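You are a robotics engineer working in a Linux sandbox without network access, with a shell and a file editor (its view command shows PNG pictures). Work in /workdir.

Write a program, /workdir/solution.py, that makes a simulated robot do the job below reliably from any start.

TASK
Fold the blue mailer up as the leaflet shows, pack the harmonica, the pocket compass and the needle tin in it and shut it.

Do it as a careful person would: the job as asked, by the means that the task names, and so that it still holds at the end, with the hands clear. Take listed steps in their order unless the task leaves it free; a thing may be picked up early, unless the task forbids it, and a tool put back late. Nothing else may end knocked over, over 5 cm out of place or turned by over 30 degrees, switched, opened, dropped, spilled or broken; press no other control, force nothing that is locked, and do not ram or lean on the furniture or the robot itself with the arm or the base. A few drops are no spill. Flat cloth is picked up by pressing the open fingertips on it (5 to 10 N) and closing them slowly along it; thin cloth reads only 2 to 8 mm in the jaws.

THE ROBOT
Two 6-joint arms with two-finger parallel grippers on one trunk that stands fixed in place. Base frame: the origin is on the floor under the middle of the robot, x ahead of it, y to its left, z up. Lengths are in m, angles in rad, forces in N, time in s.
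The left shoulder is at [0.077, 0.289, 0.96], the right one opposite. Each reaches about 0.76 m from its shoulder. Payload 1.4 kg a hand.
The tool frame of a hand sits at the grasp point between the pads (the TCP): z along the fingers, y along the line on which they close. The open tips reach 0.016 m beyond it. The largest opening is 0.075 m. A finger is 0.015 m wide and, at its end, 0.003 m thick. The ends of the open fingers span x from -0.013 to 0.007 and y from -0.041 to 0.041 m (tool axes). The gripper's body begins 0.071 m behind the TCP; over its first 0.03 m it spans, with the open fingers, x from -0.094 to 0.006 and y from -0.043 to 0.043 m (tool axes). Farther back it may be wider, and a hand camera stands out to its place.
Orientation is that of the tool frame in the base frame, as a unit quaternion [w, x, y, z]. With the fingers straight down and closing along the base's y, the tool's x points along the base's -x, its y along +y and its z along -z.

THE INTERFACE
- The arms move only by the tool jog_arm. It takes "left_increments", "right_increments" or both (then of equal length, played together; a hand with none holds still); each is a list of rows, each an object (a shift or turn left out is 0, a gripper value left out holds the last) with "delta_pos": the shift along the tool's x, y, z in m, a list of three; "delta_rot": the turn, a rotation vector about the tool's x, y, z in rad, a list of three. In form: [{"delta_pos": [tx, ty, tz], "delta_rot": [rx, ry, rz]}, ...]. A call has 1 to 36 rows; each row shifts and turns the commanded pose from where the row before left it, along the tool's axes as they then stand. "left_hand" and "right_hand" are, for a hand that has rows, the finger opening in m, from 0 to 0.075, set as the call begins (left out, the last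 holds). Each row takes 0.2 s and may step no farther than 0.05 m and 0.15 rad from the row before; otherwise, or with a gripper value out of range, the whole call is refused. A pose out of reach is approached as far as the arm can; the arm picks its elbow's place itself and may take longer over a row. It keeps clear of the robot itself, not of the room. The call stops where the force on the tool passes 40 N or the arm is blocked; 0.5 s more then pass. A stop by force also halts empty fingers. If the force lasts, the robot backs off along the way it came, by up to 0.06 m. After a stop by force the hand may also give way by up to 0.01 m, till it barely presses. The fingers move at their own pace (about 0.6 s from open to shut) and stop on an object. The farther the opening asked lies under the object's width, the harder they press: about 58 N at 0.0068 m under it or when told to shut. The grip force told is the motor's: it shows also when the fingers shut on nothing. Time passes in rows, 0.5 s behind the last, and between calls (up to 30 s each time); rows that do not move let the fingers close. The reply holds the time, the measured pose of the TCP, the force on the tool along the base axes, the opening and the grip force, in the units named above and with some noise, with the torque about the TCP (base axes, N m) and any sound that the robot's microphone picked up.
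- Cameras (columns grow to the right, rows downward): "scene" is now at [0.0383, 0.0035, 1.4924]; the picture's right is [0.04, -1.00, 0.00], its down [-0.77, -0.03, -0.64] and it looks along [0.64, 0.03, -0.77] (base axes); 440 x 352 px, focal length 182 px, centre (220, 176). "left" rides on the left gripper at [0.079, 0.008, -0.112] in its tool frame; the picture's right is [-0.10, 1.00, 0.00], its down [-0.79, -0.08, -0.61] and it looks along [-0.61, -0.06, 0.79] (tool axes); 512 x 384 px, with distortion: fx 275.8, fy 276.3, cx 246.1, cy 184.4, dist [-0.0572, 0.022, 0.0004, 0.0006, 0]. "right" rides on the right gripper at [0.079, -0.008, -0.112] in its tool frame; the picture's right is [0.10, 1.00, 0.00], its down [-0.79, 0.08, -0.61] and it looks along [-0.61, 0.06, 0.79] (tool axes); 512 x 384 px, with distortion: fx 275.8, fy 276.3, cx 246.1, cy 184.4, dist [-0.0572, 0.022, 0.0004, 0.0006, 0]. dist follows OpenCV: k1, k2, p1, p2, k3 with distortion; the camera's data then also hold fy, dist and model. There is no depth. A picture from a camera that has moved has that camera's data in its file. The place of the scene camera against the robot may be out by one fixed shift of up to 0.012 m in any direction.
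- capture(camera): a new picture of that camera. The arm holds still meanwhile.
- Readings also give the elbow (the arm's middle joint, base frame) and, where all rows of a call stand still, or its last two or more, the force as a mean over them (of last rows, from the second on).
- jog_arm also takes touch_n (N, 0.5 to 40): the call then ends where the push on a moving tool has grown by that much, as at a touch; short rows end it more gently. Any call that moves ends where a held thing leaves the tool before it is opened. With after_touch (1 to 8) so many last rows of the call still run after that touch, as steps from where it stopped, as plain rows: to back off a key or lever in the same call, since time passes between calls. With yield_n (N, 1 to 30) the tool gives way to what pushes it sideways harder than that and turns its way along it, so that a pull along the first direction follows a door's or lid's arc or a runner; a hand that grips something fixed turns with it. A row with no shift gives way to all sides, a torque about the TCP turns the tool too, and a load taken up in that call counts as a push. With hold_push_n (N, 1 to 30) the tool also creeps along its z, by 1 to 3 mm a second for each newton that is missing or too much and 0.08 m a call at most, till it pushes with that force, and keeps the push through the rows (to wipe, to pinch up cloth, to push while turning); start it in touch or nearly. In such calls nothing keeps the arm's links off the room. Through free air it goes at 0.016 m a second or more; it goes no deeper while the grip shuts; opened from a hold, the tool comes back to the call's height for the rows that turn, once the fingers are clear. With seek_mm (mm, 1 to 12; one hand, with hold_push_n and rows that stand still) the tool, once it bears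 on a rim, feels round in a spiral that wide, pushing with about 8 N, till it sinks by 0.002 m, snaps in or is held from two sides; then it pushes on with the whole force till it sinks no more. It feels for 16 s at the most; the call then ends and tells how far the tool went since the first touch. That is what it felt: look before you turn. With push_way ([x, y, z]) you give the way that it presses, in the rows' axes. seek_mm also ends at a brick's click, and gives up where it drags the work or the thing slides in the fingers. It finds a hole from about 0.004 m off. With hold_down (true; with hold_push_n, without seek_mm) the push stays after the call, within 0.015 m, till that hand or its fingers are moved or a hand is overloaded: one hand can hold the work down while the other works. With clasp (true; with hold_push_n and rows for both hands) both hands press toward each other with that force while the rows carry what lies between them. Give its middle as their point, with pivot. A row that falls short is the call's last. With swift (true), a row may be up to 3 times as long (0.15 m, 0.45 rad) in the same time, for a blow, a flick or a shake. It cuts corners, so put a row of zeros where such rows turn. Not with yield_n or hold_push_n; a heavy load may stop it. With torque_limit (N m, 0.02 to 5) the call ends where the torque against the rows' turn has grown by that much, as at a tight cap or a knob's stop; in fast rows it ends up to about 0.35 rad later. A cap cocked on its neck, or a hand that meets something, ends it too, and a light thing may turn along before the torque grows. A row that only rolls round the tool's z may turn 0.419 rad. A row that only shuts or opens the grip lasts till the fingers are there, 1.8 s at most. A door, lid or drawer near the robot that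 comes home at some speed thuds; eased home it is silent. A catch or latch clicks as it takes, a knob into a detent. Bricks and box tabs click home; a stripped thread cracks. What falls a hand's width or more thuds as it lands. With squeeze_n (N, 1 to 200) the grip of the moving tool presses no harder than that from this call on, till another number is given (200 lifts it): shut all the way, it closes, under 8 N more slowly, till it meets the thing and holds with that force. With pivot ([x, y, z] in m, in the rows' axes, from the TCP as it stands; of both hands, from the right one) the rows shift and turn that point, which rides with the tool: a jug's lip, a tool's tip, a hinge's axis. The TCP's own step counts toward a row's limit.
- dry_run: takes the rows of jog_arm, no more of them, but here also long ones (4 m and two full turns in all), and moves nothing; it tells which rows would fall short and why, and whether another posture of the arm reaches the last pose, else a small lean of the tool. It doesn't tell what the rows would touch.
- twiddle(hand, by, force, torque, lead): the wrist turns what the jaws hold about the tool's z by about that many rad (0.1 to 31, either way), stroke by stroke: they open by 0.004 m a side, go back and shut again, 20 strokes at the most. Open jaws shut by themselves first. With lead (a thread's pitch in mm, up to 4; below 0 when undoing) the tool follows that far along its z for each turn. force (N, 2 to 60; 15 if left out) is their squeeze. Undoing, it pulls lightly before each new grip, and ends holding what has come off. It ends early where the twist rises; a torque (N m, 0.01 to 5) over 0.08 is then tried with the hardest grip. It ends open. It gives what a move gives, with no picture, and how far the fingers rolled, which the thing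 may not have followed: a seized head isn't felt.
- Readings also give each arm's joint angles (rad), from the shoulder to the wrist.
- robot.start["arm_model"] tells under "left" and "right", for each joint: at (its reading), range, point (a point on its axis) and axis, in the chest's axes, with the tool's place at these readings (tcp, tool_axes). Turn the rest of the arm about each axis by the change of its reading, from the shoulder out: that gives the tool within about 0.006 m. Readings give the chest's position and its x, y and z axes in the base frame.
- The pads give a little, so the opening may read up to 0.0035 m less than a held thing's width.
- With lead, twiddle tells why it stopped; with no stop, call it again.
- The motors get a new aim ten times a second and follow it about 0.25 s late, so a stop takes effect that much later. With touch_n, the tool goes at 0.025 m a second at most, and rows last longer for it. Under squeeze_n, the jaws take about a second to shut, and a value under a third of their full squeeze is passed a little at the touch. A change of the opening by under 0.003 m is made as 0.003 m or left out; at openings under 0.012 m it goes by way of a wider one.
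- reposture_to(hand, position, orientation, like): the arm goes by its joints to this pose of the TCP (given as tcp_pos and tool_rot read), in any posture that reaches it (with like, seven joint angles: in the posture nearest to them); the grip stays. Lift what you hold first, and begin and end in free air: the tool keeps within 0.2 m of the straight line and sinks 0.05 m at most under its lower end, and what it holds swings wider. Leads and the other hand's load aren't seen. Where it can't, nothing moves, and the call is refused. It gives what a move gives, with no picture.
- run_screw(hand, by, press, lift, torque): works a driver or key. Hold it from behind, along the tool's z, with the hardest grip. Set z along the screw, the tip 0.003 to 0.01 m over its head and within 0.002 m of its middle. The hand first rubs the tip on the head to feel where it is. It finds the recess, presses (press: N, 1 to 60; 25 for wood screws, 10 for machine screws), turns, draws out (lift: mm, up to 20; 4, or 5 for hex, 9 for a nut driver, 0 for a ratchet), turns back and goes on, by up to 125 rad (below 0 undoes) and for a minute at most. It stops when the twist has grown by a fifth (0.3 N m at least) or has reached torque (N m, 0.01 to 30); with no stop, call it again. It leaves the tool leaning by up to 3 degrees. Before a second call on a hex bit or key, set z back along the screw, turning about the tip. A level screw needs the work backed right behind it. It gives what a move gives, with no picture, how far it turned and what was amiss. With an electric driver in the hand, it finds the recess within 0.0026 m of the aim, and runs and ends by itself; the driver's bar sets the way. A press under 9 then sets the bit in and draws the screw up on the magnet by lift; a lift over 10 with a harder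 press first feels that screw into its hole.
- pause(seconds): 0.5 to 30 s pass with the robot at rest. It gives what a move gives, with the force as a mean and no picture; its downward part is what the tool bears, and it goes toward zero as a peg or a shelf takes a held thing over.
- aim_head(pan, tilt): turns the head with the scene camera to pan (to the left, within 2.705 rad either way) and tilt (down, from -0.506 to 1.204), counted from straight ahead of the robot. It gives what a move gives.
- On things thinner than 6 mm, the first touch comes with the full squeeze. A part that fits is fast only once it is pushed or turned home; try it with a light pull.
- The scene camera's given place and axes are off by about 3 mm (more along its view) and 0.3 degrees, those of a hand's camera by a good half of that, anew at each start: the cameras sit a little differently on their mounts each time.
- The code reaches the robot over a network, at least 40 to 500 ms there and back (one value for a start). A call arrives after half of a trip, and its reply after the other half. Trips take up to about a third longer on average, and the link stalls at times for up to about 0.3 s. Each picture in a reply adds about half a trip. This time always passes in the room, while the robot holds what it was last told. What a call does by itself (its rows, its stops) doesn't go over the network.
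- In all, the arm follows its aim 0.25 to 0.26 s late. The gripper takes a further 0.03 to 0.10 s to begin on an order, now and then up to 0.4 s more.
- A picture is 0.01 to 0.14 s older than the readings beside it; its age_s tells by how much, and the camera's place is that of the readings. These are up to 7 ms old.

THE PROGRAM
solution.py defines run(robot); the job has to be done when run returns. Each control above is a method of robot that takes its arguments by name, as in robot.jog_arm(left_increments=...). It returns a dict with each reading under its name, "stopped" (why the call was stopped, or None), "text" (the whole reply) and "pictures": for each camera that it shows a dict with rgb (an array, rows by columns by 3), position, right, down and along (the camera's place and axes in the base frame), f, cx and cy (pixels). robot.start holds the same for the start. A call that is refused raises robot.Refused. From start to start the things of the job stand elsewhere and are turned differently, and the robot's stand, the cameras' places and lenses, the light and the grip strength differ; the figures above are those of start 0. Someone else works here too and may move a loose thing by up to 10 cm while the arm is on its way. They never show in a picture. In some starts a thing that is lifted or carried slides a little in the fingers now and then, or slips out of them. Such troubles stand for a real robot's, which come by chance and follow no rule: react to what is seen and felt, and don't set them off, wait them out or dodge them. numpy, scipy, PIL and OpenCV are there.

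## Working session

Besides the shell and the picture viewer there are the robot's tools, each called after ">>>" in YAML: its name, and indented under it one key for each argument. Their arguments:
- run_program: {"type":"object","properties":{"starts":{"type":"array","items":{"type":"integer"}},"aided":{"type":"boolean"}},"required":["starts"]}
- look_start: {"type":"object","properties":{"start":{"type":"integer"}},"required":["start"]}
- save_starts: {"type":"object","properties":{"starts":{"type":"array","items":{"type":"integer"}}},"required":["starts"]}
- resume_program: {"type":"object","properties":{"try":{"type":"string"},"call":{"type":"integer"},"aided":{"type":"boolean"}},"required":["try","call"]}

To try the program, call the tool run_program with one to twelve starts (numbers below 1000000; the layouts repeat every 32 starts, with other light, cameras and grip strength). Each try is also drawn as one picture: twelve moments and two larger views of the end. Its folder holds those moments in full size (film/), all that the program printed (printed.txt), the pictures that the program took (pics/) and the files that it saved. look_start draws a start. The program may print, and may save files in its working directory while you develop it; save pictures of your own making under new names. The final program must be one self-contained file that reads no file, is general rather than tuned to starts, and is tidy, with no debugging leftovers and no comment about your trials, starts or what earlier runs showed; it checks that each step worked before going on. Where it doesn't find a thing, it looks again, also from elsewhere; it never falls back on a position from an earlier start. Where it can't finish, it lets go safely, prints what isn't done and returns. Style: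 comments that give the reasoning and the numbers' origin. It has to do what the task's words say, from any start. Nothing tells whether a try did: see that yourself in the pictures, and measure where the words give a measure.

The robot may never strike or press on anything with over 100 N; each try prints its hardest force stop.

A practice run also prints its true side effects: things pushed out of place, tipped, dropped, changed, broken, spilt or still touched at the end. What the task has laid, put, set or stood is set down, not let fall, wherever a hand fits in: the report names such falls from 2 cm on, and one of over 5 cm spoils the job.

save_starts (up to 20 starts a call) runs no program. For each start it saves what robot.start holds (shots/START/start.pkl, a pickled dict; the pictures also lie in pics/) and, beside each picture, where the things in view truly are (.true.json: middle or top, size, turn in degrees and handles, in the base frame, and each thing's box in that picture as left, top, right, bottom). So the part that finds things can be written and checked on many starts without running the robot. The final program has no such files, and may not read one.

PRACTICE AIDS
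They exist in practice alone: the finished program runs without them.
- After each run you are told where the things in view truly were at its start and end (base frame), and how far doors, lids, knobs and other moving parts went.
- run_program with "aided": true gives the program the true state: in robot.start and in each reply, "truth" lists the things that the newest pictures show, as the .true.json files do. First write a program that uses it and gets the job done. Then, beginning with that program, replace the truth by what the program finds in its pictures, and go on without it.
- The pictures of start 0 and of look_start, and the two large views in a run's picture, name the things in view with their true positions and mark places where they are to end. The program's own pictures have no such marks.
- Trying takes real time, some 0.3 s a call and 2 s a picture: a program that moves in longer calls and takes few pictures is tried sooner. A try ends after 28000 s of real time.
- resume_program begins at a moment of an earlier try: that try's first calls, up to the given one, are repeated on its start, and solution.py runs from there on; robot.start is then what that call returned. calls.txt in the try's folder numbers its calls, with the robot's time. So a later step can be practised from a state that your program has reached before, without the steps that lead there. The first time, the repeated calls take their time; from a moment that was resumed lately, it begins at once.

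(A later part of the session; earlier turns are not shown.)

View /workdir/runs/085_start95/film.png

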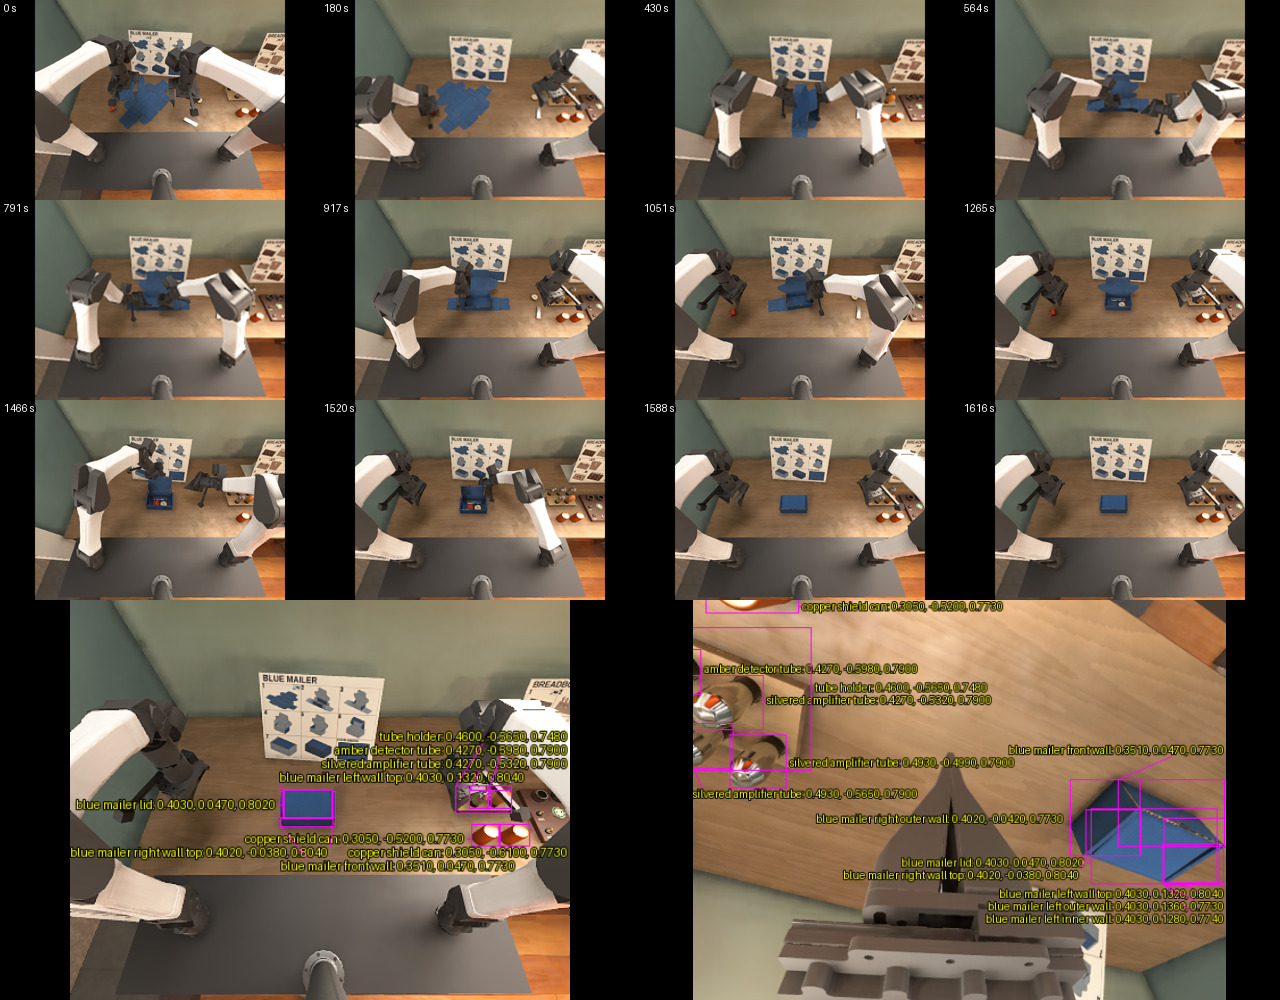

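>>> run_program:
  starts: [64,65,66,67,69,70,72,75,76,77,79,80]
  aided: true

```text
start 64: the program ran to its end; ended at 1687 s after 1360 calls; force stops 0; side effects: none; picture: runs/086_start64/film.png
truly, at the start (base frame, m): blue mailer middle [0.397, 0.024, 0.741], turned -75.0 degrees; harmonica middle [0.457, -0.278, 0.748], turned -58.0 degrees; blue mailer inside top [0.401, 0.025, 0.743], turned -75.0 degrees; pocket compass middle [0.553, -0.219, 0.748], turned 12.0 degrees; needle tin middle [0.441, 0.24, 0.748], turned -14.0 degrees; blue mailer left front ear middle [0.29, 0.106, 0.741], turned to -0.0 degrees (shut 90.0, open 0.0); blue mailer left outer wall middle [0.365, 0.14, 0.741], turned to -0.0 degrees (shut 90.0, open 0.0); blue mailer left wall top middle [0.356, 0.173, 0.741], turned to -0.0 degrees (shut 90.0, open 0.0); blue mailer left inner wall middle [0.347, 0.206, 0.741], turned to -0.0 degrees (shut 90.0, open 0.0); blue mailer front wall middle [0.317, 0.002, 0.741], turned to 0.0 degrees (shut 90.0, open 0.0); blue mailer left back ear middle [0.447, 0.149, 0.741], turned to 0.0 degrees (shut 90.0, open 0.0); blue mailer right front ear middle [0.346, -0.101, 0.741], turned to -0.0 degrees (shut 90.0, open 0.0); blue mailer right inner wall middle [0.447, -0.158, 0.741], turned to -0.0 degrees (shut 90.0, open 0.0); blue mailer right wall top middle [0.438, -0.126, 0.741], turned to -0.0 degrees (shut 90.0, open 0.0); blue mailer right outer wall middle [0.428, -0.092, 0.741], turned to -0.0 degrees (shut 90.0, open 0.0); blue mailer back wall middle [0.477, 0.046, 0.741], turned to -0.0 degrees (shut 90.0, open 0.0)
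truly, at the end (base frame, m): blue mailer left wall top middle [0.421, 0.132, 0.804], turned to 92.7 degrees (shut 90.0, open 0.0); blue mailer left outer wall middle [0.422, 0.135, 0.773], turned to 89.6 degrees (shut 90.0, open 0.0); blue mailer left inner wall middle [0.421, 0.128, 0.774], turned to 86.6 degrees (shut 90.0, open 0.0); blue mailer left lid wing middle [0.423, 0.119, 0.78], turned to 102.5 degrees (shut 90.0, open 0.0); copper shield can middle [0.405, -0.57, 0.773], turned -90.0 degrees; blue mailer lid middle [0.419, 0.047, 0.802], turned to 91.5 degrees (shut 90.0, open 0.0); blue mailer front wall middle [0.367, 0.048, 0.773], turned to 89.2 degrees (shut 90.0, open 0.0); blue mailer tuck flap middle [0.37, 0.048, 0.772], turned to 88.1 degrees (shut 90.0, open 0.0); blue mailer right wall top middle [0.417, -0.038, 0.804], turned to 92.3 degrees (shut 90.0, open 0.0); blue mailer right outer wall middle [0.417, -0.042, 0.773], turned to 89.6 degrees (shut 90.0, open 0.0); blue mailer right inner wall middle [0.417, -0.035, 0.774], turned to 87.1 degrees (shut 90.0, open 0.0); blue mailer right lid wing middle [0.419, -0.026, 0.78], turned to 100.8 degrees (shut 90.0, open 0.0); silvered amplifier tube middle [0.527, -0.582, 0.79], turned -90.0 degrees; blue mailer back wall middle [0.47, 0.045, 0.773], turned to 91.2 degrees (shut 90.0, open 0.0); copper shield can middle [0.405, -0.66, 0.773], turned -90.0 degrees; silvered amplifier tube middle [0.593, -0.549, 0.79], turned -90.0 degrees
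truly, parts that move: blue mailer left front ear turns from 90 (shut) to 0 (open) degrees: -0 at the start, -27.9 to 151.7 on the way, 89.4 at the end; blue mailer left outer wall turns from 90 (shut) to 0 (open) degrees: -0 at the start, -0 to 90.4 on the way, 89.6 at the end; blue mailer left wall top turns from 90 (shut) to 0 (open) degrees: -0 at the start, -0.1 to 99.4 on the way, 92.7 at the end; blue mailer left inner wall turns from 90 (shut) to 0 (open) degrees: -0 at the start, -0.1 to 109.9 on the way, 86.6 at the end; blue mailer front wall turns from 90 (shut) to 0 (open) degrees: 0 at the start, 0 to 147 on the way, 89.2 at the end; blue mailer left back ear turns from 90 (shut) to 0 (open) degrees: 0 at the start, -25.4 to 146.9 on the way, 89.5 at the end; blue mailer right front ear turns from 90 (shut) to 0 (open) degrees: -0 at the start, -27.9 to 144.9 on the way, 89.4 at the end; blue mailer right inner wall turns from 90 (shut) to 0 (open) degrees: -0 at the start, -0.1 to 111.8 on the way, 87.1 at the end
1274 trouble: Trouble('the left hand cannot reach [0.5 0.  0.9]') @ posture:258<to:335<close_lid:2107<shut:2276
all steps done

start 65: the program ran to its end; ended at 1292 s after 987 calls; force stops 0; side effects: none; picture: runs/086_start65/film.png
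truly, at the start (base frame, m): blue mailer middle [0.46, 0.112, 0.741], turned -35.0 degrees; harmonica middle [0.298, -0.165, 0.748], turned -158.0 degrees; blue mailer inside top [0.462, 0.115, 0.743], turned -35.0 degrees; pocket compass middle [0.421, -0.272, 0.748], turned 25.0 degrees; needle tin middle [0.307, 0.453, 0.748], turned 146.0 degrees; blue mailer left inner wall middle [0.305, 0.22, 0.741], turned to -0.0 degrees (shut 90.0, open 0.0); blue mailer left wall top middle [0.333, 0.2, 0.741], turned to -0.0 degrees (shut 90.0, open 0.0); blue mailer left outer wall middle [0.362, 0.18, 0.741], turned to -0.0 degrees (shut 90.0, open 0.0); blue mailer left back ear middle [0.418, 0.24, 0.741], turned to 0.0 degrees (shut 90.0, open 0.0); blue mailer left front ear middle [0.325, 0.106, 0.741], turned to -0.0 degrees (shut 90.0, open 0.0); blue mailer left lid wing middle [0.472, 0.304, 0.741], turned to 0.0 degrees (shut 90.0, open 0.0); blue mailer back wall middle [0.508, 0.18, 0.741], turned to -0.0 degrees (shut 90.0, open 0.0); blue mailer front wall middle [0.413, 0.044, 0.741], turned to 0.0 degrees (shut 90.0, open 0.0); blue mailer lid middle [0.554, 0.247, 0.741], turned to -0.0 degrees (shut 90.0, open 0.0); blue mailer tuck flap middle [0.598, 0.311, 0.741], turned to -0.0 degrees (shut 90.0, open 0.0); blue mailer right front ear middle [0.502, -0.017, 0.741], turned to -0.0 degrees (shut 90.0, open 0.0)
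truly, at the end (base frame, m): blue mailer middle [0.41, 0.049, 0.742], turned -90.0 degrees; harmonica middle [0.338, -0.348, 0.748], turned 172.0 degrees; blue mailer inside top [0.414, 0.049, 0.744], turned -90.0 degrees; pocket compass middle [0.437, -0.342, 0.748], turned 29.0 degrees; needle tin middle [0.307, 0.453, 0.748], turned 146.0 degrees; copper shield can middle [0.355, -0.47, 0.773], turned -90.0 degrees; blue mailer left inner wall middle [0.411, 0.238, 0.744], turned to -0.1 degrees (shut 90.0, open 0.0); blue mailer left wall top middle [0.411, 0.204, 0.743], turned to -0.0 degrees (shut 90.0, open 0.0); blue mailer left front ear middle [0.381, 0.134, 0.773], turned to 88.9 degrees (shut 90.0, open 0.0); silvered amplifier tube middle [0.477, -0.482, 0.79], turned -90.0 degrees; blue mailer left outer wall middle [0.411, 0.169, 0.743], turned to 0.2 degrees (shut 90.0, open 0.0); blue mailer left lid wing middle [0.501, 0.148, 0.848], turned to -1.4 degrees (shut 90.0, open 0.0); copper shield can middle [0.355, -0.56, 0.773], turned -90.0 degrees; blue mailer right inner wall middle [0.409, -0.14, 0.742], turned to -0.0 degrees (shut 90.0, open 0.0); silvered amplifier tube middle [0.543, -0.449, 0.79], turned -90.0 degrees; blue mailer left back ear middle [0.481, 0.153, 0.769], turned to -30.7 degrees (shut 90.0, open 0.0)
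truly, parts that move: blue mailer left inner wall turns from 90 (shut) to 0 (open) degrees: -0 at the start, -0.1 to -0 on the way, -0.1 at the end; blue mailer left wall top turns from 90 (shut) to 0 (open) degrees: -0 at the start, -0 to -0 on the way, -0 at the end; blue mailer left outer wall turns from 90 (shut) to 0 (open) degrees: -0 at the start, -0 to 2 on the way, 0.2 at the end; blue mailer left back ear turns from 90 (shut) to 0 (open) degrees: 0 at the start, -59.6 to 0.1 on the way, -30.7 at the end; blue mailer left front ear turns from 90 (shut) to 0 (open) degrees: -0 at the start, -27.9 to 148.7 on the way, 88.9 at the end; blue mailer left lid wing turns from 90 (shut) to 0 (open) degrees: 0 at the start, -3.5 to 0.2 on the way, -1.4 at the end; blue mailer back wall turns from 90 (shut) to 0 (open) degrees: -0 at the start, -0.1 to 149.7 on the way, 74.6 at the end; blue mailer front wall turns from 90 (shut) to 0 (open) degrees: 0 at the start, -0.1 to 147.1 on the way, 88.3 at the end
622 trouble: Trouble('an arm could not follow its path') @ send:380<follow:404<push_flap:1988<fold_ears:2205
632 trouble: Trouble('an arm could not follow its path') @ send:380<follow:404<travel:1198<aside:1205<withdraw:2318
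746 trouble: Trouble('the left back ear stands at -24 degrees only') @ check:2152<fold_ears:2206
862 trouble: Trouble('the left back ear stands at -24 degrees only') @ check:2152<fold_ears:2206
978 trouble: Trouble('the left back ear stands at -24 degrees only') @ check:2152<fold_ears:2206
TROUBLE gave up left_ears: Trouble('the left back ear stands at -24 degrees only') @ steps:2475

start 66: the program ran to its end; ended at 2017 s after 1391 calls; force stops 0; side effects: none; picture: runs/086_start66/film.png
truly, at the start (base frame, m): blue mailer middle [0.453, 0.195, 0.741], turned -161.0 degrees; harmonica middle [0.585, -0.193, 0.748], turned -74.0 degrees; blue mailer inside top [0.454, 0.191, 0.743], turned -161.0 degrees; pocket compass middle [0.447, -0.135, 0.748], turned 41.0 degrees; needle tin middle [0.533, 0.422, 0.748], turned 115.0 degrees; blue mailer right front ear middle [0.325, 0.238, 0.741], turned to -0.0 degrees (shut 90.0, open 0.0); blue mailer right outer wall middle [0.339, 0.156, 0.741], turned to -0.0 degrees (shut 90.0, open 0.0); blue mailer front wall middle [0.426, 0.273, 0.741], turned to 0.0 degrees (shut 90.0, open 0.0); blue mailer right wall top middle [0.306, 0.145, 0.741], turned to -0.0 degrees (shut 90.0, open 0.0); copper shield can middle [0.355, -0.52, 0.773], turned -90.0 degrees; blue mailer right inner wall middle [0.274, 0.135, 0.741], turned to -0.0 degrees (shut 90.0, open 0.0); blue mailer right back ear middle [0.377, 0.083, 0.741], turned to 0.0 degrees (shut 90.0, open 0.0); blue mailer back wall middle [0.479, 0.116, 0.741], turned to -0.0 degrees (shut 90.0, open 0.0); blue mailer left front ear middle [0.529, 0.306, 0.741], turned to -0.0 degrees (shut 90.0, open 0.0); silvered amplifier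 tube middle [0.477, -0.532, 0.79], turned -90.0 degrees; blue mailer left outer wall middle [0.566, 0.233, 0.741], turned to -0.0 degrees (shut 90.0, open 0.0)
truly, at the end (base frame, m): copper shield can middle [0.355, -0.52, 0.773], turned -90.0 degrees; blue mailer left wall top middle [0.414, 0.13, 0.804], turned to 93.3 degrees (shut 90.0, open 0.0); blue mailer left outer wall middle [0.414, 0.134, 0.773], turned to 89.6 degrees (shut 90.0, open 0.0); blue mailer left inner wall middle [0.414, 0.127, 0.773], turned to 86.1 degrees (shut 90.0, open 0.0); blue mailer left lid wing middle [0.416, 0.118, 0.78], turned to 100.8 degrees (shut 90.0, open 0.0); silvered amplifier tube middle [0.477, -0.532, 0.79], turned -90.0 degrees; copper shield can middle [0.355, -0.61, 0.773], turned -90.0 degrees; blue mailer lid middle [0.416, 0.045, 0.802], turned to 91.5 degrees (shut 90.0, open 0.0); silvered amplifier tube middle [0.543, -0.499, 0.79], turned -90.0 degrees; blue mailer front wall middle [0.363, 0.045, 0.773], turned to 89.2 degrees (shut 90.0, open 0.0); blue mailer right wall top middle [0.416, -0.04, 0.804], turned to 92.6 degrees (shut 90.0, open 0.0); amber detector tube middle [0.477, -0.598, 0.79], turned -90.0 degrees; blue mailer right outer wall middle [0.416, -0.043, 0.773], turned to 89.6 degrees (shut 90.0, open 0.0); blue mailer right inner wall middle [0.416, -0.036, 0.774], turned to 86.7 degrees (shut 90.0, open 0.0); blue mailer right lid wing middle [0.418, -0.028, 0.78], turned to 100.5 degrees (shut 90.0, open 0.0); blue mailer back wall middle [0.466, 0.046, 0.773], turned to 91.2 degrees (shut 90.0, open 0.0)
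truly, parts that move: blue mailer right front ear turns from 90 (shut) to 0 (open) degrees: -0 at the start, -18 to 145.9 on the way, 89.4 at the end; blue mailer right outer wall turns from 90 (shut) to 0 (open) degrees: -0 at the start, -0 to 90.4 on the way, 89.6 at the end; blue mailer front wall turns from 90 (shut) to 0 (open) degrees: 0 at the start, 0 to 142.8 on the way, 89.2 at the end; blue mailer right wall top turns from 90 (shut) to 0 (open) degrees: -0 at the start, -0 to 99.1 on the way, 92.6 at the end; blue mailer right inner wall turns from 90 (shut) to 0 (open) degrees: -0 at the start, -0.1 to 110.7 on the way, 86.7 at the end; blue mailer right back ear turns from 90 (shut) to 0 (open) degrees: 0 at the start, -27.9 to 143.5 on the way, 89.4 at the end; blue mailer back wall turns from 90 (shut) to 0 (open) degrees: -0 at the start, -0 to 146.9 on the way, 91.2 at the end; blue mailer left front ear turns from 90 (shut) to 0 (open) degrees: -0 at the start, -18 to 150.7 on the way, 89.4 at the end
1082 trouble: Trouble('stopped in row 10 (left hand): the held thing left the tool; the commanded pose is now the measured one') @ follow:413<travel:1
all steps done

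start 67: the program ran to its end; ended at 1686 s after 1397 calls; force stops 0; side effects: none; picture: runs/086_start67/film.png
truly, at the start (base frame, m): blue mailer middle [0.475, 0.105, 0.741], turned -94.0 degrees; harmonica middle [0.5, -0.221, 0.748], turned -31.0 degrees; blue mailer inside top [0.479, 0.105, 0.743], turned -94.0 degrees; pocket compass middle [0.356, -0.31, 0.748], turned 62.0 degrees; needle tin middle [0.379, 0.451, 0.748], turned 154.0 degrees; blue mailer front wall middle [0.392, 0.111, 0.741], turned to 0.0 degrees (shut 90.0, open 0.0); blue mailer left front ear middle [0.4, 0.218, 0.741], turned to -0.0 degrees (shut 90.0, open 0.0); blue mailer right front ear middle [0.386, 0.003, 0.741], turned to -0.0 degrees (shut 90.0, open 0.0); blue mailer left outer wall middle [0.482, 0.225, 0.741], turned to -0.0 degrees (shut 90.0, open 0.0); blue mailer left wall top middle [0.484, 0.26, 0.741], turned to -0.0 degrees (shut 90.0, open 0.0); blue mailer right inner wall middle [0.462, -0.083, 0.741], turned to -0.0 degrees (shut 90.0, open 0.0); blue mailer right wall top middle [0.465, -0.049, 0.741], turned to -0.0 degrees (shut 90.0, open 0.0); blue mailer right outer wall middle [0.467, -0.015, 0.741], turned to -0.0 degrees (shut 90.0, open 0.0); blue mailer left inner wall middle [0.487, 0.294, 0.741], turned to -0.0 degrees (shut 90.0, open 0.0); blue mailer back wall middle [0.558, 0.1, 0.741], turned to -0.0 degrees (shut 90.0, open 0.0); blue mailer left back ear middle [0.563, 0.207, 0.741], turned to 0.0 degrees (shut 90.0, open 0.0)
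truly, at the end (base frame, m): blue mailer left wall top middle [0.422, 0.133, 0.804], turned to 93.0 degrees (shut 90.0, open 0.0); copper shield can middle [0.405, -0.52, 0.773], turned -90.0 degrees; blue mailer left outer wall middle [0.422, 0.136, 0.773], turned to 89.6 degrees (shut 90.0, open 0.0); blue mailer left inner wall middle [0.422, 0.129, 0.773], turned to 86.3 degrees (shut 90.0, open 0.0); blue mailer left lid wing middle [0.423, 0.121, 0.78], turned to 100.3 degrees (shut 90.0, open 0.0); blue mailer lid middle [0.422, 0.048, 0.802], turned to 91.5 degrees (shut 90.0, open 0.0); blue mailer front wall middle [0.369, 0.048, 0.773], turned to 89.2 degrees (shut 90.0, open 0.0); blue mailer tuck flap middle [0.372, 0.048, 0.772], turned to 88.1 degrees (shut 90.0, open 0.0); silvered amplifier tube middle [0.527, -0.532, 0.79], turned -90.0 degrees; copper shield can middle [0.405, -0.61, 0.773], turned -90.0 degrees; blue mailer right wall top middle [0.421, -0.037, 0.804], turned to 92.1 degrees (shut 90.0, open 0.0); blue mailer right outer wall middle [0.421, -0.041, 0.773], turned to 89.6 degrees (shut 90.0, open 0.0); blue mailer right inner wall middle [0.421, -0.034, 0.774], turned to 87.3 degrees (shut 90.0, open 0.0); blue mailer right lid wing middle [0.422, -0.025, 0.78], turned to 100.6 degrees (shut 90.0, open 0.0); blue mailer back wall middle [0.472, 0.047, 0.773], turned to 91.2 degrees (shut 90.0, open 0.0); silvered amplifier tube middle [0.593, -0.499, 0.79], turned -90.0 degrees
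truly, parts that move: blue mailer front wall turns from 90 (shut) to 0 (open) degrees: 0 at the start, 0 to 144.9 on the way, 89.2 at the end; blue mailer left front ear turns from 90 (shut) to 0 (open) degrees: -0 at the start, -23.3 to 146.8 on the way, 89.4 at the end; blue mailer right front ear turns from 90 (shut) to 0 (open) degrees: -0 at the start, -23.3 to 145.6 on the way, 89.4 at the end; blue mailer left outer wall turns from 90 (shut) to 0 (open) degrees: -0 at the start, -0 to 90.4 on the way, 89.6 at the end; blue mailer left wall top turns from 90 (shut) to 0 (open) degrees: -0 at the start, -0 to 99.7 on the way, 93 at the end; blue mailer right inner wall turns from 90 (shut) to 0 (open) degrees: -0 at the start, -0 to 109.8 on the way, 87.3 at the end; blue mailer right wall top turns from 90 (shut) to 0 (open) degrees: -0 at the start, -0.1 to 99.3 on the way, 92.1 at the end; blue mailer right outer wall turns from 90 (shut) to 0 (open) degrees: -0 at the start, -0.1 to 90.4 on the way, 89.6 at the end
1302 trouble: Trouble('the tuck flap does not pass the front wall') @ close_lid:2120<shut:2276
all steps done

start 69: the program ran to its end; ended at 2009 s after 1366 calls; force stops 1, the hardest at 40 N; side effects: none; picture: runs/086_start69/film.png
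truly, at the start (base frame, m): blue mailer middle [0.454, -0.012, 0.741], turned -37.0 degrees; harmonica middle [0.422, -0.254, 0.748], turned 62.0 degrees; blue mailer inside top [0.456, -0.008, 0.743], turned -37.0 degrees; pocket compass middle [0.555, -0.207, 0.748], turned -112.0 degrees; needle tin middle [0.378, 0.35, 0.748], turned 15.0 degrees; copper shield can middle [0.355, -0.62, 0.773], turned -90.0 degrees; blue mailer left inner wall middle [0.303, 0.102, 0.741], turned to -0.0 degrees (shut 90.0, open 0.0); blue mailer left wall top middle [0.33, 0.081, 0.741], turned to -0.0 degrees (shut 90.0, open 0.0); blue mailer left outer wall middle [0.358, 0.06, 0.741], turned to -0.0 degrees (shut 90.0, open 0.0); blue mailer left back ear middle [0.417, 0.118, 0.741], turned to 0.0 degrees (shut 90.0, open 0.0); blue mailer left front ear middle [0.319, -0.012, 0.741], turned to -0.0 degrees (shut 90.0, open 0.0); silvered amplifier tube middle [0.477, -0.632, 0.79], turned -90.0 degrees; copper shield can middle [0.355, -0.71, 0.773], turned -90.0 degrees; blue mailer left lid wing middle [0.472, 0.18, 0.741], turned to 0.0 degrees (shut 90.0, open 0.0); amber detector tube middle [0.477, -0.698, 0.79], turned -90.0 degrees; blue mailer back wall middle [0.504, 0.055, 0.741], turned to -0.0 degrees (shut 90.0, open 0.0)
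truly, at the end (base frame, m): blue mailer left wall top middle [0.437, 0.137, 0.804], turned to 93.0 degrees (shut 90.0, open 0.0); blue mailer left outer wall middle [0.437, 0.14, 0.773], turned to 89.6 degrees (shut 90.0, open 0.0); blue mailer left inner wall middle [0.437, 0.133, 0.773], turned to 86.3 degrees (shut 90.0, open 0.0); blue mailer left lid wing middle [0.438, 0.125, 0.779], turned to 99.7 degrees (shut 90.0, open 0.0); blue mailer front wall middle [0.38, 0.055, 0.773], turned to 89.2 degrees (shut 90.0, open 0.0); blue mailer tuck flap middle [0.383, 0.055, 0.772], turned to 88.1 degrees (shut 90.0, open 0.0); blue mailer lid middle [0.432, 0.052, 0.802], turned to 91.5 degrees (shut 90.0, open 0.0); copper shield can middle [0.355, -0.62, 0.773], turned -90.0 degrees; blue mailer right wall top middle [0.427, -0.033, 0.804], turned to 92.7 degrees (shut 90.0, open 0.0); blue mailer right outer wall middle [0.427, -0.037, 0.773], turned to 89.6 degrees (shut 90.0, open 0.0); blue mailer right inner wall middle [0.427, -0.03, 0.774], turned to 86.6 degrees (shut 90.0, open 0.0); blue mailer right lid wing middle [0.429, -0.021, 0.78], turned to 101.8 degrees (shut 90.0, open 0.0); blue mailer back wall middle [0.483, 0.049, 0.773], turned to 91.2 degrees (shut 90.0, open 0.0); silvered amplifier tube middle [0.477, -0.632, 0.79], turned -90.0 degrees; silvered amplifier tube middle [0.543, -0.599, 0.79], turned -90.0 degrees; copper shield can middle [0.355, -0.71, 0.773], turned -90.0 degrees
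truly, parts that move: blue mailer left inner wall turns from 90 (shut) to 0 (open) degrees: -0 at the start, -0.1 to 109.7 on the way, 86.3 at the end; blue mailer left wall top turns from 90 (shut) to 0 (open) degrees: -0 at the start, -0.1 to 99.7 on the way, 93 at the end; blue mailer left outer wall turns from 90 (shut) to 0 (open) degrees: -0 at the start, -0 to 90.4 on the way, 89.6 at the end; blue mailer left back ear turns from 90 (shut) to 0 (open) degrees: 0 at the start, -21.6 to 145.6 on the way, 89.5 at the end; blue mailer left front ear turns from 90 (shut) to 0 (open) degrees: -0 at the start, -26.2 to 147.2 on the way, 89.4 at the end; blue mailer left lid wing turns from 90 (shut) to 0 (open) degrees: 0 at the start, -0.1 to 172 on the way, 99.7 at the end; blue mailer back wall turns from 90 (shut) to 0 (open) degrees: -0 at the start, -0 to 144.2 on the way, 91.2 at the end; blue mailer right front ear turns from 90 (shut) to 0 (open) degrees: -0 at the start, -26.2 to 145.5 on the way, 89.4 at the end
all steps done

start 70: the program ran to its end; ended at 1981 s after 1302 calls; force stops 1, the hardest at 40 N; side effects: none; picture: runs/086_start70/film.png
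truly, at the start (base frame, m): blue mailer middle [0.488, -0.032, 0.741], turned -156.0 degrees; harmonica middle [0.371, -0.204, 0.748], turned 18.0 degrees; blue mailer inside top [0.49, -0.036, 0.743], turned -156.0 degrees; pocket compass middle [0.561, -0.352, 0.748], turned -64.0 degrees; needle tin middle [0.396, 0.155, 0.748], turned -142.0 degrees; blue mailer right front ear middle [0.356, -0.003, 0.741], turned to -0.0 degrees (shut 90.0, open 0.0); blue mailer right inner wall middle [0.316, -0.111, 0.741], turned to -0.0 degrees (shut 90.0, open 0.0); blue mailer right wall top middle [0.347, -0.097, 0.741], turned to -0.0 degrees (shut 90.0, open 0.0); blue mailer right outer wall middle [0.379, -0.082, 0.741], turned to -0.0 degrees (shut 90.0, open 0.0); blue mailer front wall middle [0.454, 0.043, 0.741], turned to 0.0 degrees (shut 90.0, open 0.0); blue mailer right back ear middle [0.424, -0.151, 0.741], turned to 0.0 degrees (shut 90.0, open 0.0); blue mailer right lid wing middle [0.465, -0.223, 0.741], turned to 0.0 degrees (shut 90.0, open 0.0); blue mailer left front ear middle [0.552, 0.086, 0.741], turned to -0.0 degrees (shut 90.0, open 0.0); blue mailer back wall middle [0.522, -0.108, 0.741], turned to -0.0 degrees (shut 90.0, open 0.0); blue mailer lid middle [0.556, -0.182, 0.741], turned to -0.0 degrees (shut 90.0, open 0.0); blue mailer left outer wall middle [0.597, 0.017, 0.741], turned to -0.0 degrees (shut 90.0, open 0.0)
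truly, at the end (base frame, m): blue mailer left wall top middle [0.415, 0.128, 0.804], turned to 92.7 degrees (shut 90.0, open 0.0); blue mailer left outer wall middle [0.415, 0.132, 0.773], turned to 89.6 degrees (shut 90.0, open 0.0); blue mailer left inner wall middle [0.415, 0.125, 0.774], turned to 86.7 degrees (shut 90.0, open 0.0); blue mailer left lid wing middle [0.417, 0.117, 0.779], turned to 99.6 degrees (shut 90.0, open 0.0); copper shield can middle [0.405, -0.57, 0.773], turned -90.0 degrees; blue mailer lid middle [0.419, 0.043, 0.802], turned to 91.5 degrees (shut 90.0, open 0.0); blue mailer front wall middle [0.367, 0.041, 0.773], turned to 89.2 degrees (shut 90.0, open 0.0); blue mailer right wall top middle [0.422, -0.042, 0.804], turned to 92.6 degrees (shut 90.0, open 0.0); blue mailer right outer wall middle [0.422, -0.045, 0.773], turned to 89.6 degrees (shut 90.0, open 0.0); blue mailer right inner wall middle [0.422, -0.038, 0.774], turned to 86.8 degrees (shut 90.0, open 0.0); blue mailer right lid wing middle [0.423, -0.03, 0.779], turned to 99.6 degrees (shut 90.0, open 0.0); blue mailer back wall middle [0.469, 0.045, 0.773], turned to 91.2 degrees (shut 90.0, open 0.0); silvered amplifier tube middle [0.527, -0.582, 0.79], turned -90.0 degrees; copper shield can middle [0.405, -0.66, 0.773], turned -90.0 degrees; silvered amplifier tube middle [0.593, -0.549, 0.79], turned -90.0 degrees; amber detector tube middle [0.527, -0.648, 0.79], turned -90.0 degrees
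truly, parts that move: blue mailer right front ear turns from 90 (shut) to 0 (open) degrees: -0 at the start, -26.5 to 145.2 on the way, 89.4 at the end; blue mailer right inner wall turns from 90 (shut) to 0 (open) degrees: -0 at the start, -0 to 110.4 on the way, 86.8 at the end; blue mailer right wall top turns from 90 (shut) to 0 (open) degrees: -0 at the start, -0.1 to 99.2 on the way, 92.6 at the end; blue mailer right outer wall turns from 90 (shut) to 0 (open) degrees: -0 at the start, -0 to 90.4 on the way, 89.6 at the end; blue mailer front wall turns from 90 (shut) to 0 (open) degrees: 0 at the start, 0 to 146 on the way, 89.2 at the end; blue mailer right back ear turns from 90 (shut) to 0 (open) degrees: 0 at the start, -27.9 to 143.7 on the way, 89.4 at the end; blue mailer right lid wing turns from 90 (shut) to 0 (open) degrees: 0 at the start, -0.3 to 172 on the way, 99.6 at the end; blue mailer left front ear turns from 90 (shut) to 0 (open) degrees: -0 at the start, -26.5 to 148 on the way, 89.4 at the end
all steps done

start 72: the program ran to its end; ended at 1690 s after 1361 calls; force stops 1, the hardest at 40 N; side effects: none; picture: runs/086_start72/film.png
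truly, at the start (base frame, m): blue mailer middle [0.359, 0.073, 0.741], turned -116.0 degrees; harmonica middle [0.427, -0.227, 0.748], turned 0.0 degrees; blue mailer inside top [0.363, 0.071, 0.743], turned -116.0 degrees; pocket compass middle [0.369, -0.34, 0.748], turned 133.0 degrees; needle tin middle [0.305, 0.317, 0.748], turned -153.0 degrees; blue mailer right inner wall middle [0.276, -0.096, 0.741], turned to -0.0 degrees (shut 90.0, open 0.0); blue mailer right wall top middle [0.291, -0.066, 0.741], turned to -0.0 degrees (shut 90.0, open 0.0); blue mailer right outer wall middle [0.306, -0.035, 0.741], turned to -0.0 degrees (shut 90.0, open 0.0); blue mailer right back ear middle [0.385, -0.059, 0.741], turned to 0.0 degrees (shut 90.0, open 0.0); blue mailer front wall middle [0.285, 0.11, 0.741], turned to 0.0 degrees (shut 90.0, open 0.0); blue mailer right front ear middle [0.239, 0.013, 0.741], turned to -0.0 degrees (shut 90.0, open 0.0); blue mailer right lid wing middle [0.463, -0.089, 0.741], turned to 0.0 degrees (shut 90.0, open 0.0); blue mailer left front ear middle [0.334, 0.206, 0.741], turned to -0.0 degrees (shut 90.0, open 0.0); blue mailer back wall middle [0.434, 0.036, 0.741], turned to -0.0 degrees (shut 90.0, open 0.0); blue mailer left outer wall middle [0.412, 0.181, 0.741], turned to -0.0 degrees (shut 90.0, open 0.0); blue mailer lid middle [0.507, 0.0, 0.741], turned to -0.0 degrees (shut 90.0, open 0.0)
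truly, at the end (base frame, m): copper shield can middle [0.355, -0.52, 0.773], turned -90.0 degrees; blue mailer left wall top middle [0.419, 0.136, 0.804], turned to 92.0 degrees (shut 90.0, open 0.0); blue mailer left front ear middle [0.389, 0.137, 0.773], turned to 89.4 degrees (shut 90.0, open 0.0); blue mailer left outer wall middle [0.419, 0.14, 0.773], turned to 89.6 degrees (shut 90.0, open 0.0); blue mailer left inner wall middle [0.419, 0.133, 0.774], turned to 87.4 degrees (shut 90.0, open 0.0); blue mailer left lid wing middle [0.42, 0.124, 0.78], turned to 99.9 degrees (shut 90.0, open 0.0); silvered amplifier tube middle [0.477, -0.532, 0.79], turned -90.0 degrees; copper shield can middle [0.355, -0.61, 0.773], turned -90.0 degrees; blue mailer lid middle [0.418, 0.051, 0.802], turned to 91.5 degrees (shut 90.0, open 0.0); blue mailer front wall middle [0.365, 0.052, 0.773], turned to 87.0 degrees (shut 90.0, open 0.0); blue mailer tuck flap middle [0.369, 0.052, 0.772], turned to 88.1 degrees (shut 90.0, open 0.0); silvered amplifier tube middle [0.543, -0.499, 0.79], turned -90.0 degrees; blue mailer right front ear middle [0.343, -0.042, 0.77], turned to -64.3 degrees (shut 90.0, open 0.0); blue mailer right wall top middle [0.417, -0.034, 0.804], turned to 93.2 degrees (shut 90.0, open 0.0); amber detector tube middle [0.477, -0.598, 0.79], turned -90.0 degrees; blue mailer right outer wall middle [0.417, -0.037, 0.773], turned to 89.5 degrees (shut 90.0, open 0.0)
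truly, parts that move: blue mailer right inner wall turns from 90 (shut) to 0 (open) degrees: -0 at the start, -0.1 to 110 on the way, 86.1 at the end; blue mailer right wall top turns from 90 (shut) to 0 (open) degrees: -0 at the start, -0 to 100.2 on the way, 93.2 at the end; blue mailer right outer wall turns from 90 (shut) to 0 (open) degrees: -0 at the start, -0 to 90.4 on the way, 89.5 at the end; blue mailer right back ear turns from 90 (shut) to 0 (open) degrees: 0 at the start, -27.9 to 148.3 on the way, 89.4 at the end; blue mailer front wall turns from 90 (shut) to 0 (open) degrees: 0 at the start, 0 to 156.9 on the way, 87 at the end; blue mailer right front ear turns from 90 (shut) to 0 (open) degrees: -0 at the start, -77.9 to 0.1 on the way, -64.3 at the end; blue mailer right lid wing turns from 90 (shut) to 0 (open) degrees: 0 at the start, 0 to 172 on the way, 101.7 at the end; blue mailer left front ear turns from 90 (shut) to 0 (open) degrees: -0 at the start, -64.1 to 155.6 on the way, 89.4 at the end
all steps done

start 75: the program ran to its end; ended at 1216 s after 753 calls; force stops 1, the hardest at 40 N; side effects: none; picture: runs/086_start75/film.png
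truly, at the start (base frame, m): blue mailer middle [0.398, 0.012, 0.741], turned -60.0 degrees; harmonica middle [0.365, -0.355, 0.748], turned 167.0 degrees; blue mailer inside top [0.402, 0.014, 0.743], turned -60.0 degrees; pocket compass middle [0.509, -0.278, 0.748], turned 79.0 degrees; needle tin middle [0.494, 0.296, 0.748], turned -158.0 degrees; blue mailer left wall top middle [0.32, 0.145, 0.741], turned to -0.0 degrees (shut 90.0, open 0.0); blue mailer left outer wall middle [0.337, 0.115, 0.741], turned to -0.0 degrees (shut 90.0, open 0.0); blue mailer left inner wall middle [0.302, 0.175, 0.741], turned to -0.0 degrees (shut 90.0, open 0.0); blue mailer left front ear middle [0.273, 0.063, 0.741], turned to -0.0 degrees (shut 90.0, open 0.0); blue mailer left back ear middle [0.414, 0.146, 0.741], turned to 0.0 degrees (shut 90.0, open 0.0); blue mailer right front ear middle [0.382, -0.122, 0.741], turned to -0.0 degrees (shut 90.0, open 0.0); blue mailer front wall middle [0.327, -0.03, 0.741], turned to 0.0 degrees (shut 90.0, open 0.0); blue mailer back wall middle [0.47, 0.054, 0.741], turned to -0.0 degrees (shut 90.0, open 0.0); blue mailer left lid wing middle [0.489, 0.181, 0.741], turned to 0.0 degrees (shut 90.0, open 0.0); blue mailer right wall top middle [0.477, -0.122, 0.741], turned to -0.0 degrees (shut 90.0, open 0.0); blue mailer right inner wall middle [0.494, -0.151, 0.741], turned to -0.0 degrees (shut 90.0, open 0.0)
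truly, at the end (base frame, m): blue mailer middle [0.412, -0.059, 0.741], turned -91.0 degrees; harmonica middle [0.33, -0.457, 0.748], turned 151.0 degrees; blue mailer inside top [0.416, -0.059, 0.743], turned -91.0 degrees; pocket compass middle [0.557, -0.308, 0.748], turned 60.0 degrees; needle tin middle [0.573, 0.295, 0.748], turned 180.0 degrees; blue mailer left front ear middle [0.356, 0.049, 0.771], turned to -14.0 degrees (shut 90.0, open 0.0); blue mailer right front ear middle [0.381, -0.144, 0.772], turned to 86.8 degrees (shut 90.0, open 0.0); blue mailer front wall middle [0.36, -0.058, 0.773], turned to 88.3 degrees (shut 90.0, open 0.0); blue mailer left wall top middle [0.414, 0.096, 0.742], turned to -0.1 degrees (shut 90.0, open 0.0); blue mailer left inner wall middle [0.414, 0.13, 0.742], turned to -0.1 degrees (shut 90.0, open 0.0); blue mailer right back ear middle [0.45, -0.146, 0.777], turned to 85.4 degrees (shut 90.0, open 0.0); blue mailer left outer wall middle [0.414, 0.061, 0.742], turned to 0.4 degrees (shut 90.0, open 0.0); blue mailer right outer wall middle [0.411, -0.179, 0.742], turned to 0.1 degrees (shut 90.0, open 0.0); blue mailer right wall top middle [0.41, -0.213, 0.742], turned to -0.1 degrees (shut 90.0, open 0.0); blue mailer right lid wing middle [0.501, -0.16, 0.847], turned to -0.2 degrees (shut 90.0, open 0.0); blue mailer back wall middle [0.473, -0.059, 0.772], turned to 73.0 degrees (shut 90.0, open 0.0)
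truly, parts that move: blue mailer left wall top turns from 90 (shut) to 0 (open) degrees: -0 at the start, -0.1 to -0 on the way, -0.1 at the end; blue mailer left outer wall turns from 90 (shut) to 0 (open) degrees: -0 at the start, -0 to 0.9 on the way, 0.4 at the end; blue mailer left inner wall turns from 90 (shut) to 0 (open) degrees: -0 at the start, -0.1 to -0 on the way, -0.1 at the end; blue mailer left front ear turns from 90 (shut) to 0 (open) degrees: -0 at the start, -29.3 to 0.5 on the way, -14 at the end; blue mailer left back ear turns from 90 (shut) to 0 (open) degrees: 0 at the start, -26.1 to 0.3 on the way, -12 at the end; blue mailer right front ear turns from 90 (shut) to 0 (open) degrees: -0 at the start, -29.3 to 145.4 on the way, 86.8 at the end; blue mailer front wall turns from 90 (shut) to 0 (open) degrees: 0 at the start, 0 to 147.4 on the way, 88.3 at the end; blue mailer back wall turns from 90 (shut) to 0 (open) degrees: -0 at the start, -0.1 to 145.8 on the way, 73 at the end
617 trouble: Trouble('an arm could not follow its path') @ send:380<follow:404<travel:1198<approach:1694<push_flap:1987<fold_ears:2205
620 trouble: Trouble('an arm could not follow its path') @ send:380<follow:404<rest:422<withdraw:2309
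630 trouble: Trouble('an arm could not follow its path') @ send:380<follow:404<travel:1198<aside:1205<withdraw:2318
655 trouble: Trouble('an arm could not follow its path') @ send:380<follow:404<travel:1198<approach:1694<push_flap:1987<fold_ears:2205
665 trouble: Trouble('an arm could not follow its path') @ send:380<follow:404<travel:1198<aside:1205<withdraw:2318
699 trouble: Trouble('an arm could not follow its path') @ send:380<follow:404<travel:1198<approach:1694<push_flap:1987<fold_ears:2205
709 trouble: Trouble('an arm could not follow its path') @ send:380<follow:404<travel:1198<aside:1205<withdraw:2318
740 trouble: Trouble('an arm could not follow its path') @ send:380<follow:404<travel:1198<approach:1694<push_flap:1987<fold_ears:2205
750 trouble: Trouble('an arm could not follow its path') @ send:380<follow:404<travel:1198<aside:1205<withdraw:2318
753 trouble: Trouble('an arm could not follow its path') @ send:380<follow:404<rest:422<withdraw:2309
TROUBLE gave up left_ears: Trouble('an arm could not follow its path') @ steps:2475

start 76: the program ran to its end; ended at 1889 s after 1339 calls; force stops 0; side effects: none; picture: runs/086_start76/film.png
truly, at the start (base frame, m): blue mailer middle [0.476, -0.004, 0.741], turned -138.0 degrees; harmonica middle [0.5, -0.299, 0.748], turned 115.0 degrees; blue mailer inside top [0.479, -0.007, 0.743], turned -138.0 degrees; pocket compass middle [0.403, -0.316, 0.748], turned -62.0 degrees; needle tin middle [0.422, 0.386, 0.748], turned 76.0 degrees; blue mailer right inner wall middle [0.336, -0.131, 0.741], turned to -0.0 degrees (shut 90.0, open 0.0); blue mailer right wall top middle [0.361, -0.108, 0.741], turned to -0.0 degrees (shut 90.0, open 0.0); blue mailer front wall middle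 [0.42, 0.057, 0.741], turned to 0.0 degrees (shut 90.0, open 0.0); blue mailer right front ear middle [0.341, -0.016, 0.741], turned to -0.0 degrees (shut 90.0, open 0.0); blue mailer right outer wall middle [0.387, -0.085, 0.741], turned to -0.0 degrees (shut 90.0, open 0.0); blue mailer right back ear middle [0.451, -0.137, 0.741], turned to 0.0 degrees (shut 90.0, open 0.0); blue mailer right lid wing middle [0.512, -0.193, 0.741], turned to 0.0 degrees (shut 90.0, open 0.0); blue mailer left front ear middle [0.501, 0.129, 0.741], turned to -0.0 degrees (shut 90.0, open 0.0); blue mailer back wall middle [0.532, -0.066, 0.741], turned to -0.0 degrees (shut 90.0, open 0.0); blue mailer left outer wall middle [0.565, 0.076, 0.741], turned to -0.0 degrees (shut 90.0, open 0.0); blue mailer lid middle [0.586, -0.126, 0.741], turned to -0.0 degrees (shut 90.0, open 0.0)
truly, at the end (base frame, m): blue mailer left wall top middle [0.418, 0.136, 0.804], turned to 93.6 degrees (shut 90.0, open 0.0); blue mailer left outer wall middle [0.418, 0.139, 0.773], turned to 89.6 degrees (shut 90.0, open 0.0); blue mailer left inner wall middle [0.418, 0.132, 0.773], turned to 85.8 degrees (shut 90.0, open 0.0); blue mailer left lid wing middle [0.42, 0.126, 0.779], turned to 95.6 degrees (shut 90.0, open 0.0); copper shield can middle [0.455, -0.57, 0.773], turned -90.0 degrees; blue mailer lid middle [0.418, 0.051, 0.802], turned to 91.4 degrees (shut 90.0, open 0.0); blue mailer front wall middle [0.366, 0.051, 0.773], turned to 89.2 degrees (shut 90.0, open 0.0); blue mailer tuck flap middle [0.369, 0.051, 0.772], turned to 88.1 degrees (shut 90.0, open 0.0); blue mailer right wall top middle [0.417, -0.034, 0.804], turned to 92.5 degrees (shut 90.0, open 0.0); blue mailer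 right outer wall middle [0.417, -0.038, 0.773], turned to 89.6 degrees (shut 90.0, open 0.0); blue mailer right inner wall middle [0.417, -0.031, 0.774], turned to 86.8 degrees (shut 90.0, open 0.0); blue mailer right lid wing middle [0.418, -0.025, 0.779], turned to 92.1 degrees (shut 90.0, open 0.0); blue mailer back wall middle [0.468, 0.05, 0.773], turned to 91.2 degrees (shut 90.0, open 0.0); copper shield can middle [0.455, -0.66, 0.773], turned -90.0 degrees; silvered amplifier tube middle [0.577, -0.582, 0.79], turned -90.0 degrees; silvered amplifier tube middle [0.643, -0.549, 0.79], turned -90.0 degrees
truly, parts that move: blue mailer right inner wall turns from 90 (shut) to 0 (open) degrees: -0 at the start, -0 to 109.6 on the way, 86.8 at the end; blue mailer right wall top turns from 90 (shut) to 0 (open) degrees: -0 at the start, -0.2 to 99.6 on the way, 92.5 at the end; blue mailer front wall turns from 90 (shut) to 0 (open) degrees: 0 at the start, 0 to 146.1 on the way, 89.2 at the end; blue mailer right front ear turns from 90 (shut) to 0 (open) degrees: -0 at the start, -26.9 to 144.7 on the way, 89.4 at the end; blue mailer right outer wall turns from 90 (shut) to 0 (open) degrees: -0 at the start, -0 to 90.4 on the way, 89.6 at the end; blue mailer right back ear turns from 90 (shut) to 0 (open) degrees: 0 at the start, -25.2 to 146.9 on the way, 89.5 at the end; blue mailer right lid wing turns from 90 (shut) to 0 (open) degrees: 0 at the start, -0.3 to 160.7 on the way, 92.1 at the end; blue mailer left front ear turns from 90 (shut) to 0 (open) degrees: -0 at the start, -26.9 to 148.8 on the way, 89.4 at the end
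all steps done

start 77: the program ran to its end; ended at 1718 s after 1380 calls; force stops 2, the hardest at 40 N; side effects: none; picture: runs/086_start77/film.png
truly, at the start (base frame, m): blue mailer middle [0.469, 0.072, 0.741], turned -18.0 degrees; harmonica middle [0.422, -0.323, 0.748], turned 170.0 degrees; blue mailer inside top [0.47, 0.076, 0.743], turned -18.0 degrees; pocket compass middle [0.459, -0.174, 0.748], turned 68.0 degrees; needle tin middle [0.533, 0.516, 0.748], turned 133.0 degrees; blue mailer left back ear middle [0.391, 0.182, 0.741], turned to 0.0 degrees (shut 90.0, open 0.0); blue mailer left front ear middle [0.341, 0.027, 0.741], turned to -0.0 degrees (shut 90.0, open 0.0); blue mailer left wall top middle [0.321, 0.119, 0.741], turned to -0.0 degrees (shut 90.0, open 0.0); blue mailer left inner wall middle [0.289, 0.129, 0.741], turned to -0.0 degrees (shut 90.0, open 0.0); blue mailer left lid wing middle [0.424, 0.259, 0.741], turned to 0.0 degrees (shut 90.0, open 0.0); blue mailer left outer wall middle [0.354, 0.108, 0.741], turned to -0.0 degrees (shut 90.0, open 0.0); blue mailer front wall middle [0.443, -0.007, 0.741], turned to 0.0 degrees (shut 90.0, open 0.0); blue mailer back wall middle [0.494, 0.151, 0.741], turned to -0.0 degrees (shut 90.0, open 0.0); blue mailer lid middle [0.519, 0.228, 0.741], turned to -0.0 degrees (shut 90.0, open 0.0); blue mailer right front ear middle [0.546, -0.039, 0.741], turned to -0.0 degrees (shut 90.0, open 0.0); blue mailer tuck flap middle [0.543, 0.302, 0.741], turned to -0.0 degrees (shut 90.0, open 0.0)
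truly, at the end (base frame, m): copper shield can middle [0.405, -0.47, 0.773], turned -90.0 degrees; blue mailer left wall top middle [0.418, 0.135, 0.804], turned to 93.5 degrees (shut 90.0, open 0.0); blue mailer left outer wall middle [0.418, 0.139, 0.773], turned to 89.6 degrees (shut 90.0, open 0.0); blue mailer left inner wall middle [0.418, 0.132, 0.773], turned to 85.8 degrees (shut 90.0, open 0.0); blue mailer left lid wing middle [0.419, 0.124, 0.779], turned to 98.8 degrees (shut 90.0, open 0.0); copper shield can middle [0.405, -0.56, 0.773], turned -90.0 degrees; silvered amplifier tube middle [0.527, -0.482, 0.79], turned -90.0 degrees; blue mailer lid middle [0.418, 0.05, 0.802], turned to 91.5 degrees (shut 90.0, open 0.0); blue mailer front wall middle [0.366, 0.05, 0.773], turned to 89.2 degrees (shut 90.0, open 0.0); blue mailer tuck flap middle [0.369, 0.05, 0.772], turned to 88.1 degrees (shut 90.0, open 0.0); blue mailer right wall top middle [0.418, -0.035, 0.804], turned to 92.6 degrees (shut 90.0, open 0.0); amber detector tube middle [0.527, -0.548, 0.79], turned -90.0 degrees; silvered amplifier tube middle [0.593, -0.449, 0.79], turned -90.0 degrees; blue mailer right outer wall middle [0.418, -0.038, 0.773], turned to 89.6 degrees (shut 90.0, open 0.0); blue mailer back wall middle [0.469, 0.05, 0.773], turned to 91.2 degrees (shut 90.0, open 0.0); blue mailer right inner wall middle [0.418, -0.031, 0.774], turned to 86.8 degrees (shut 90.0, open 0.0)
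truly, parts that move: blue mailer left back ear turns from 90 (shut) to 0 (open) degrees: 0 at the start, -26.4 to 149.9 on the way, 89.5 at the end; blue mailer left front ear turns from 90 (shut) to 0 (open) degrees: -0 at the start, -27.9 to 151.2 on the way, 89.4 at the end; blue mailer left wall top turns from 90 (shut) to 0 (open) degrees: -0 at the start, -0.1 to 99.4 on the way, 93.5 at the end; blue mailer left inner wall turns from 90 (shut) to 0 (open) degrees: -0 at the start, -0.1 to 111.9 on the way, 85.8 at the end; blue mailer left lid wing turns from 90 (shut) to 0 (open) degrees: 0 at the start, 0 to 167.1 on the way, 98.8 at the end; blue mailer left outer wall turns from 90 (shut) to 0 (open) degrees: -0 at the start, -0.8 to 90.4 on the way, 89.6 at the end; blue mailer front wall turns from 90 (shut) to 0 (open) degrees: 0 at the start, 0 to 147 on the way, 89.2 at the end; blue mailer back wall turns from 90 (shut) to 0 (open) degrees: -0 at the start, -0 to 146 on the way, 91.2 at the end
1025 trouble: Trouble('stopped in row 1 (left hand): the force on the tool passed its limit at 40 N (the readings are from after the stop); the comman
1067 trouble: Trouble('stopped in row 1 (left hand): the held thing left the tool; the commanded pose is now the measured one') @ follow:413<rest:422<
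all steps done

start 79: the program ran to its end; ended at 1891 s after 1401 calls; force stops 1, the hardest at 40 N; side effects: none; picture: runs/086_start79/film.png
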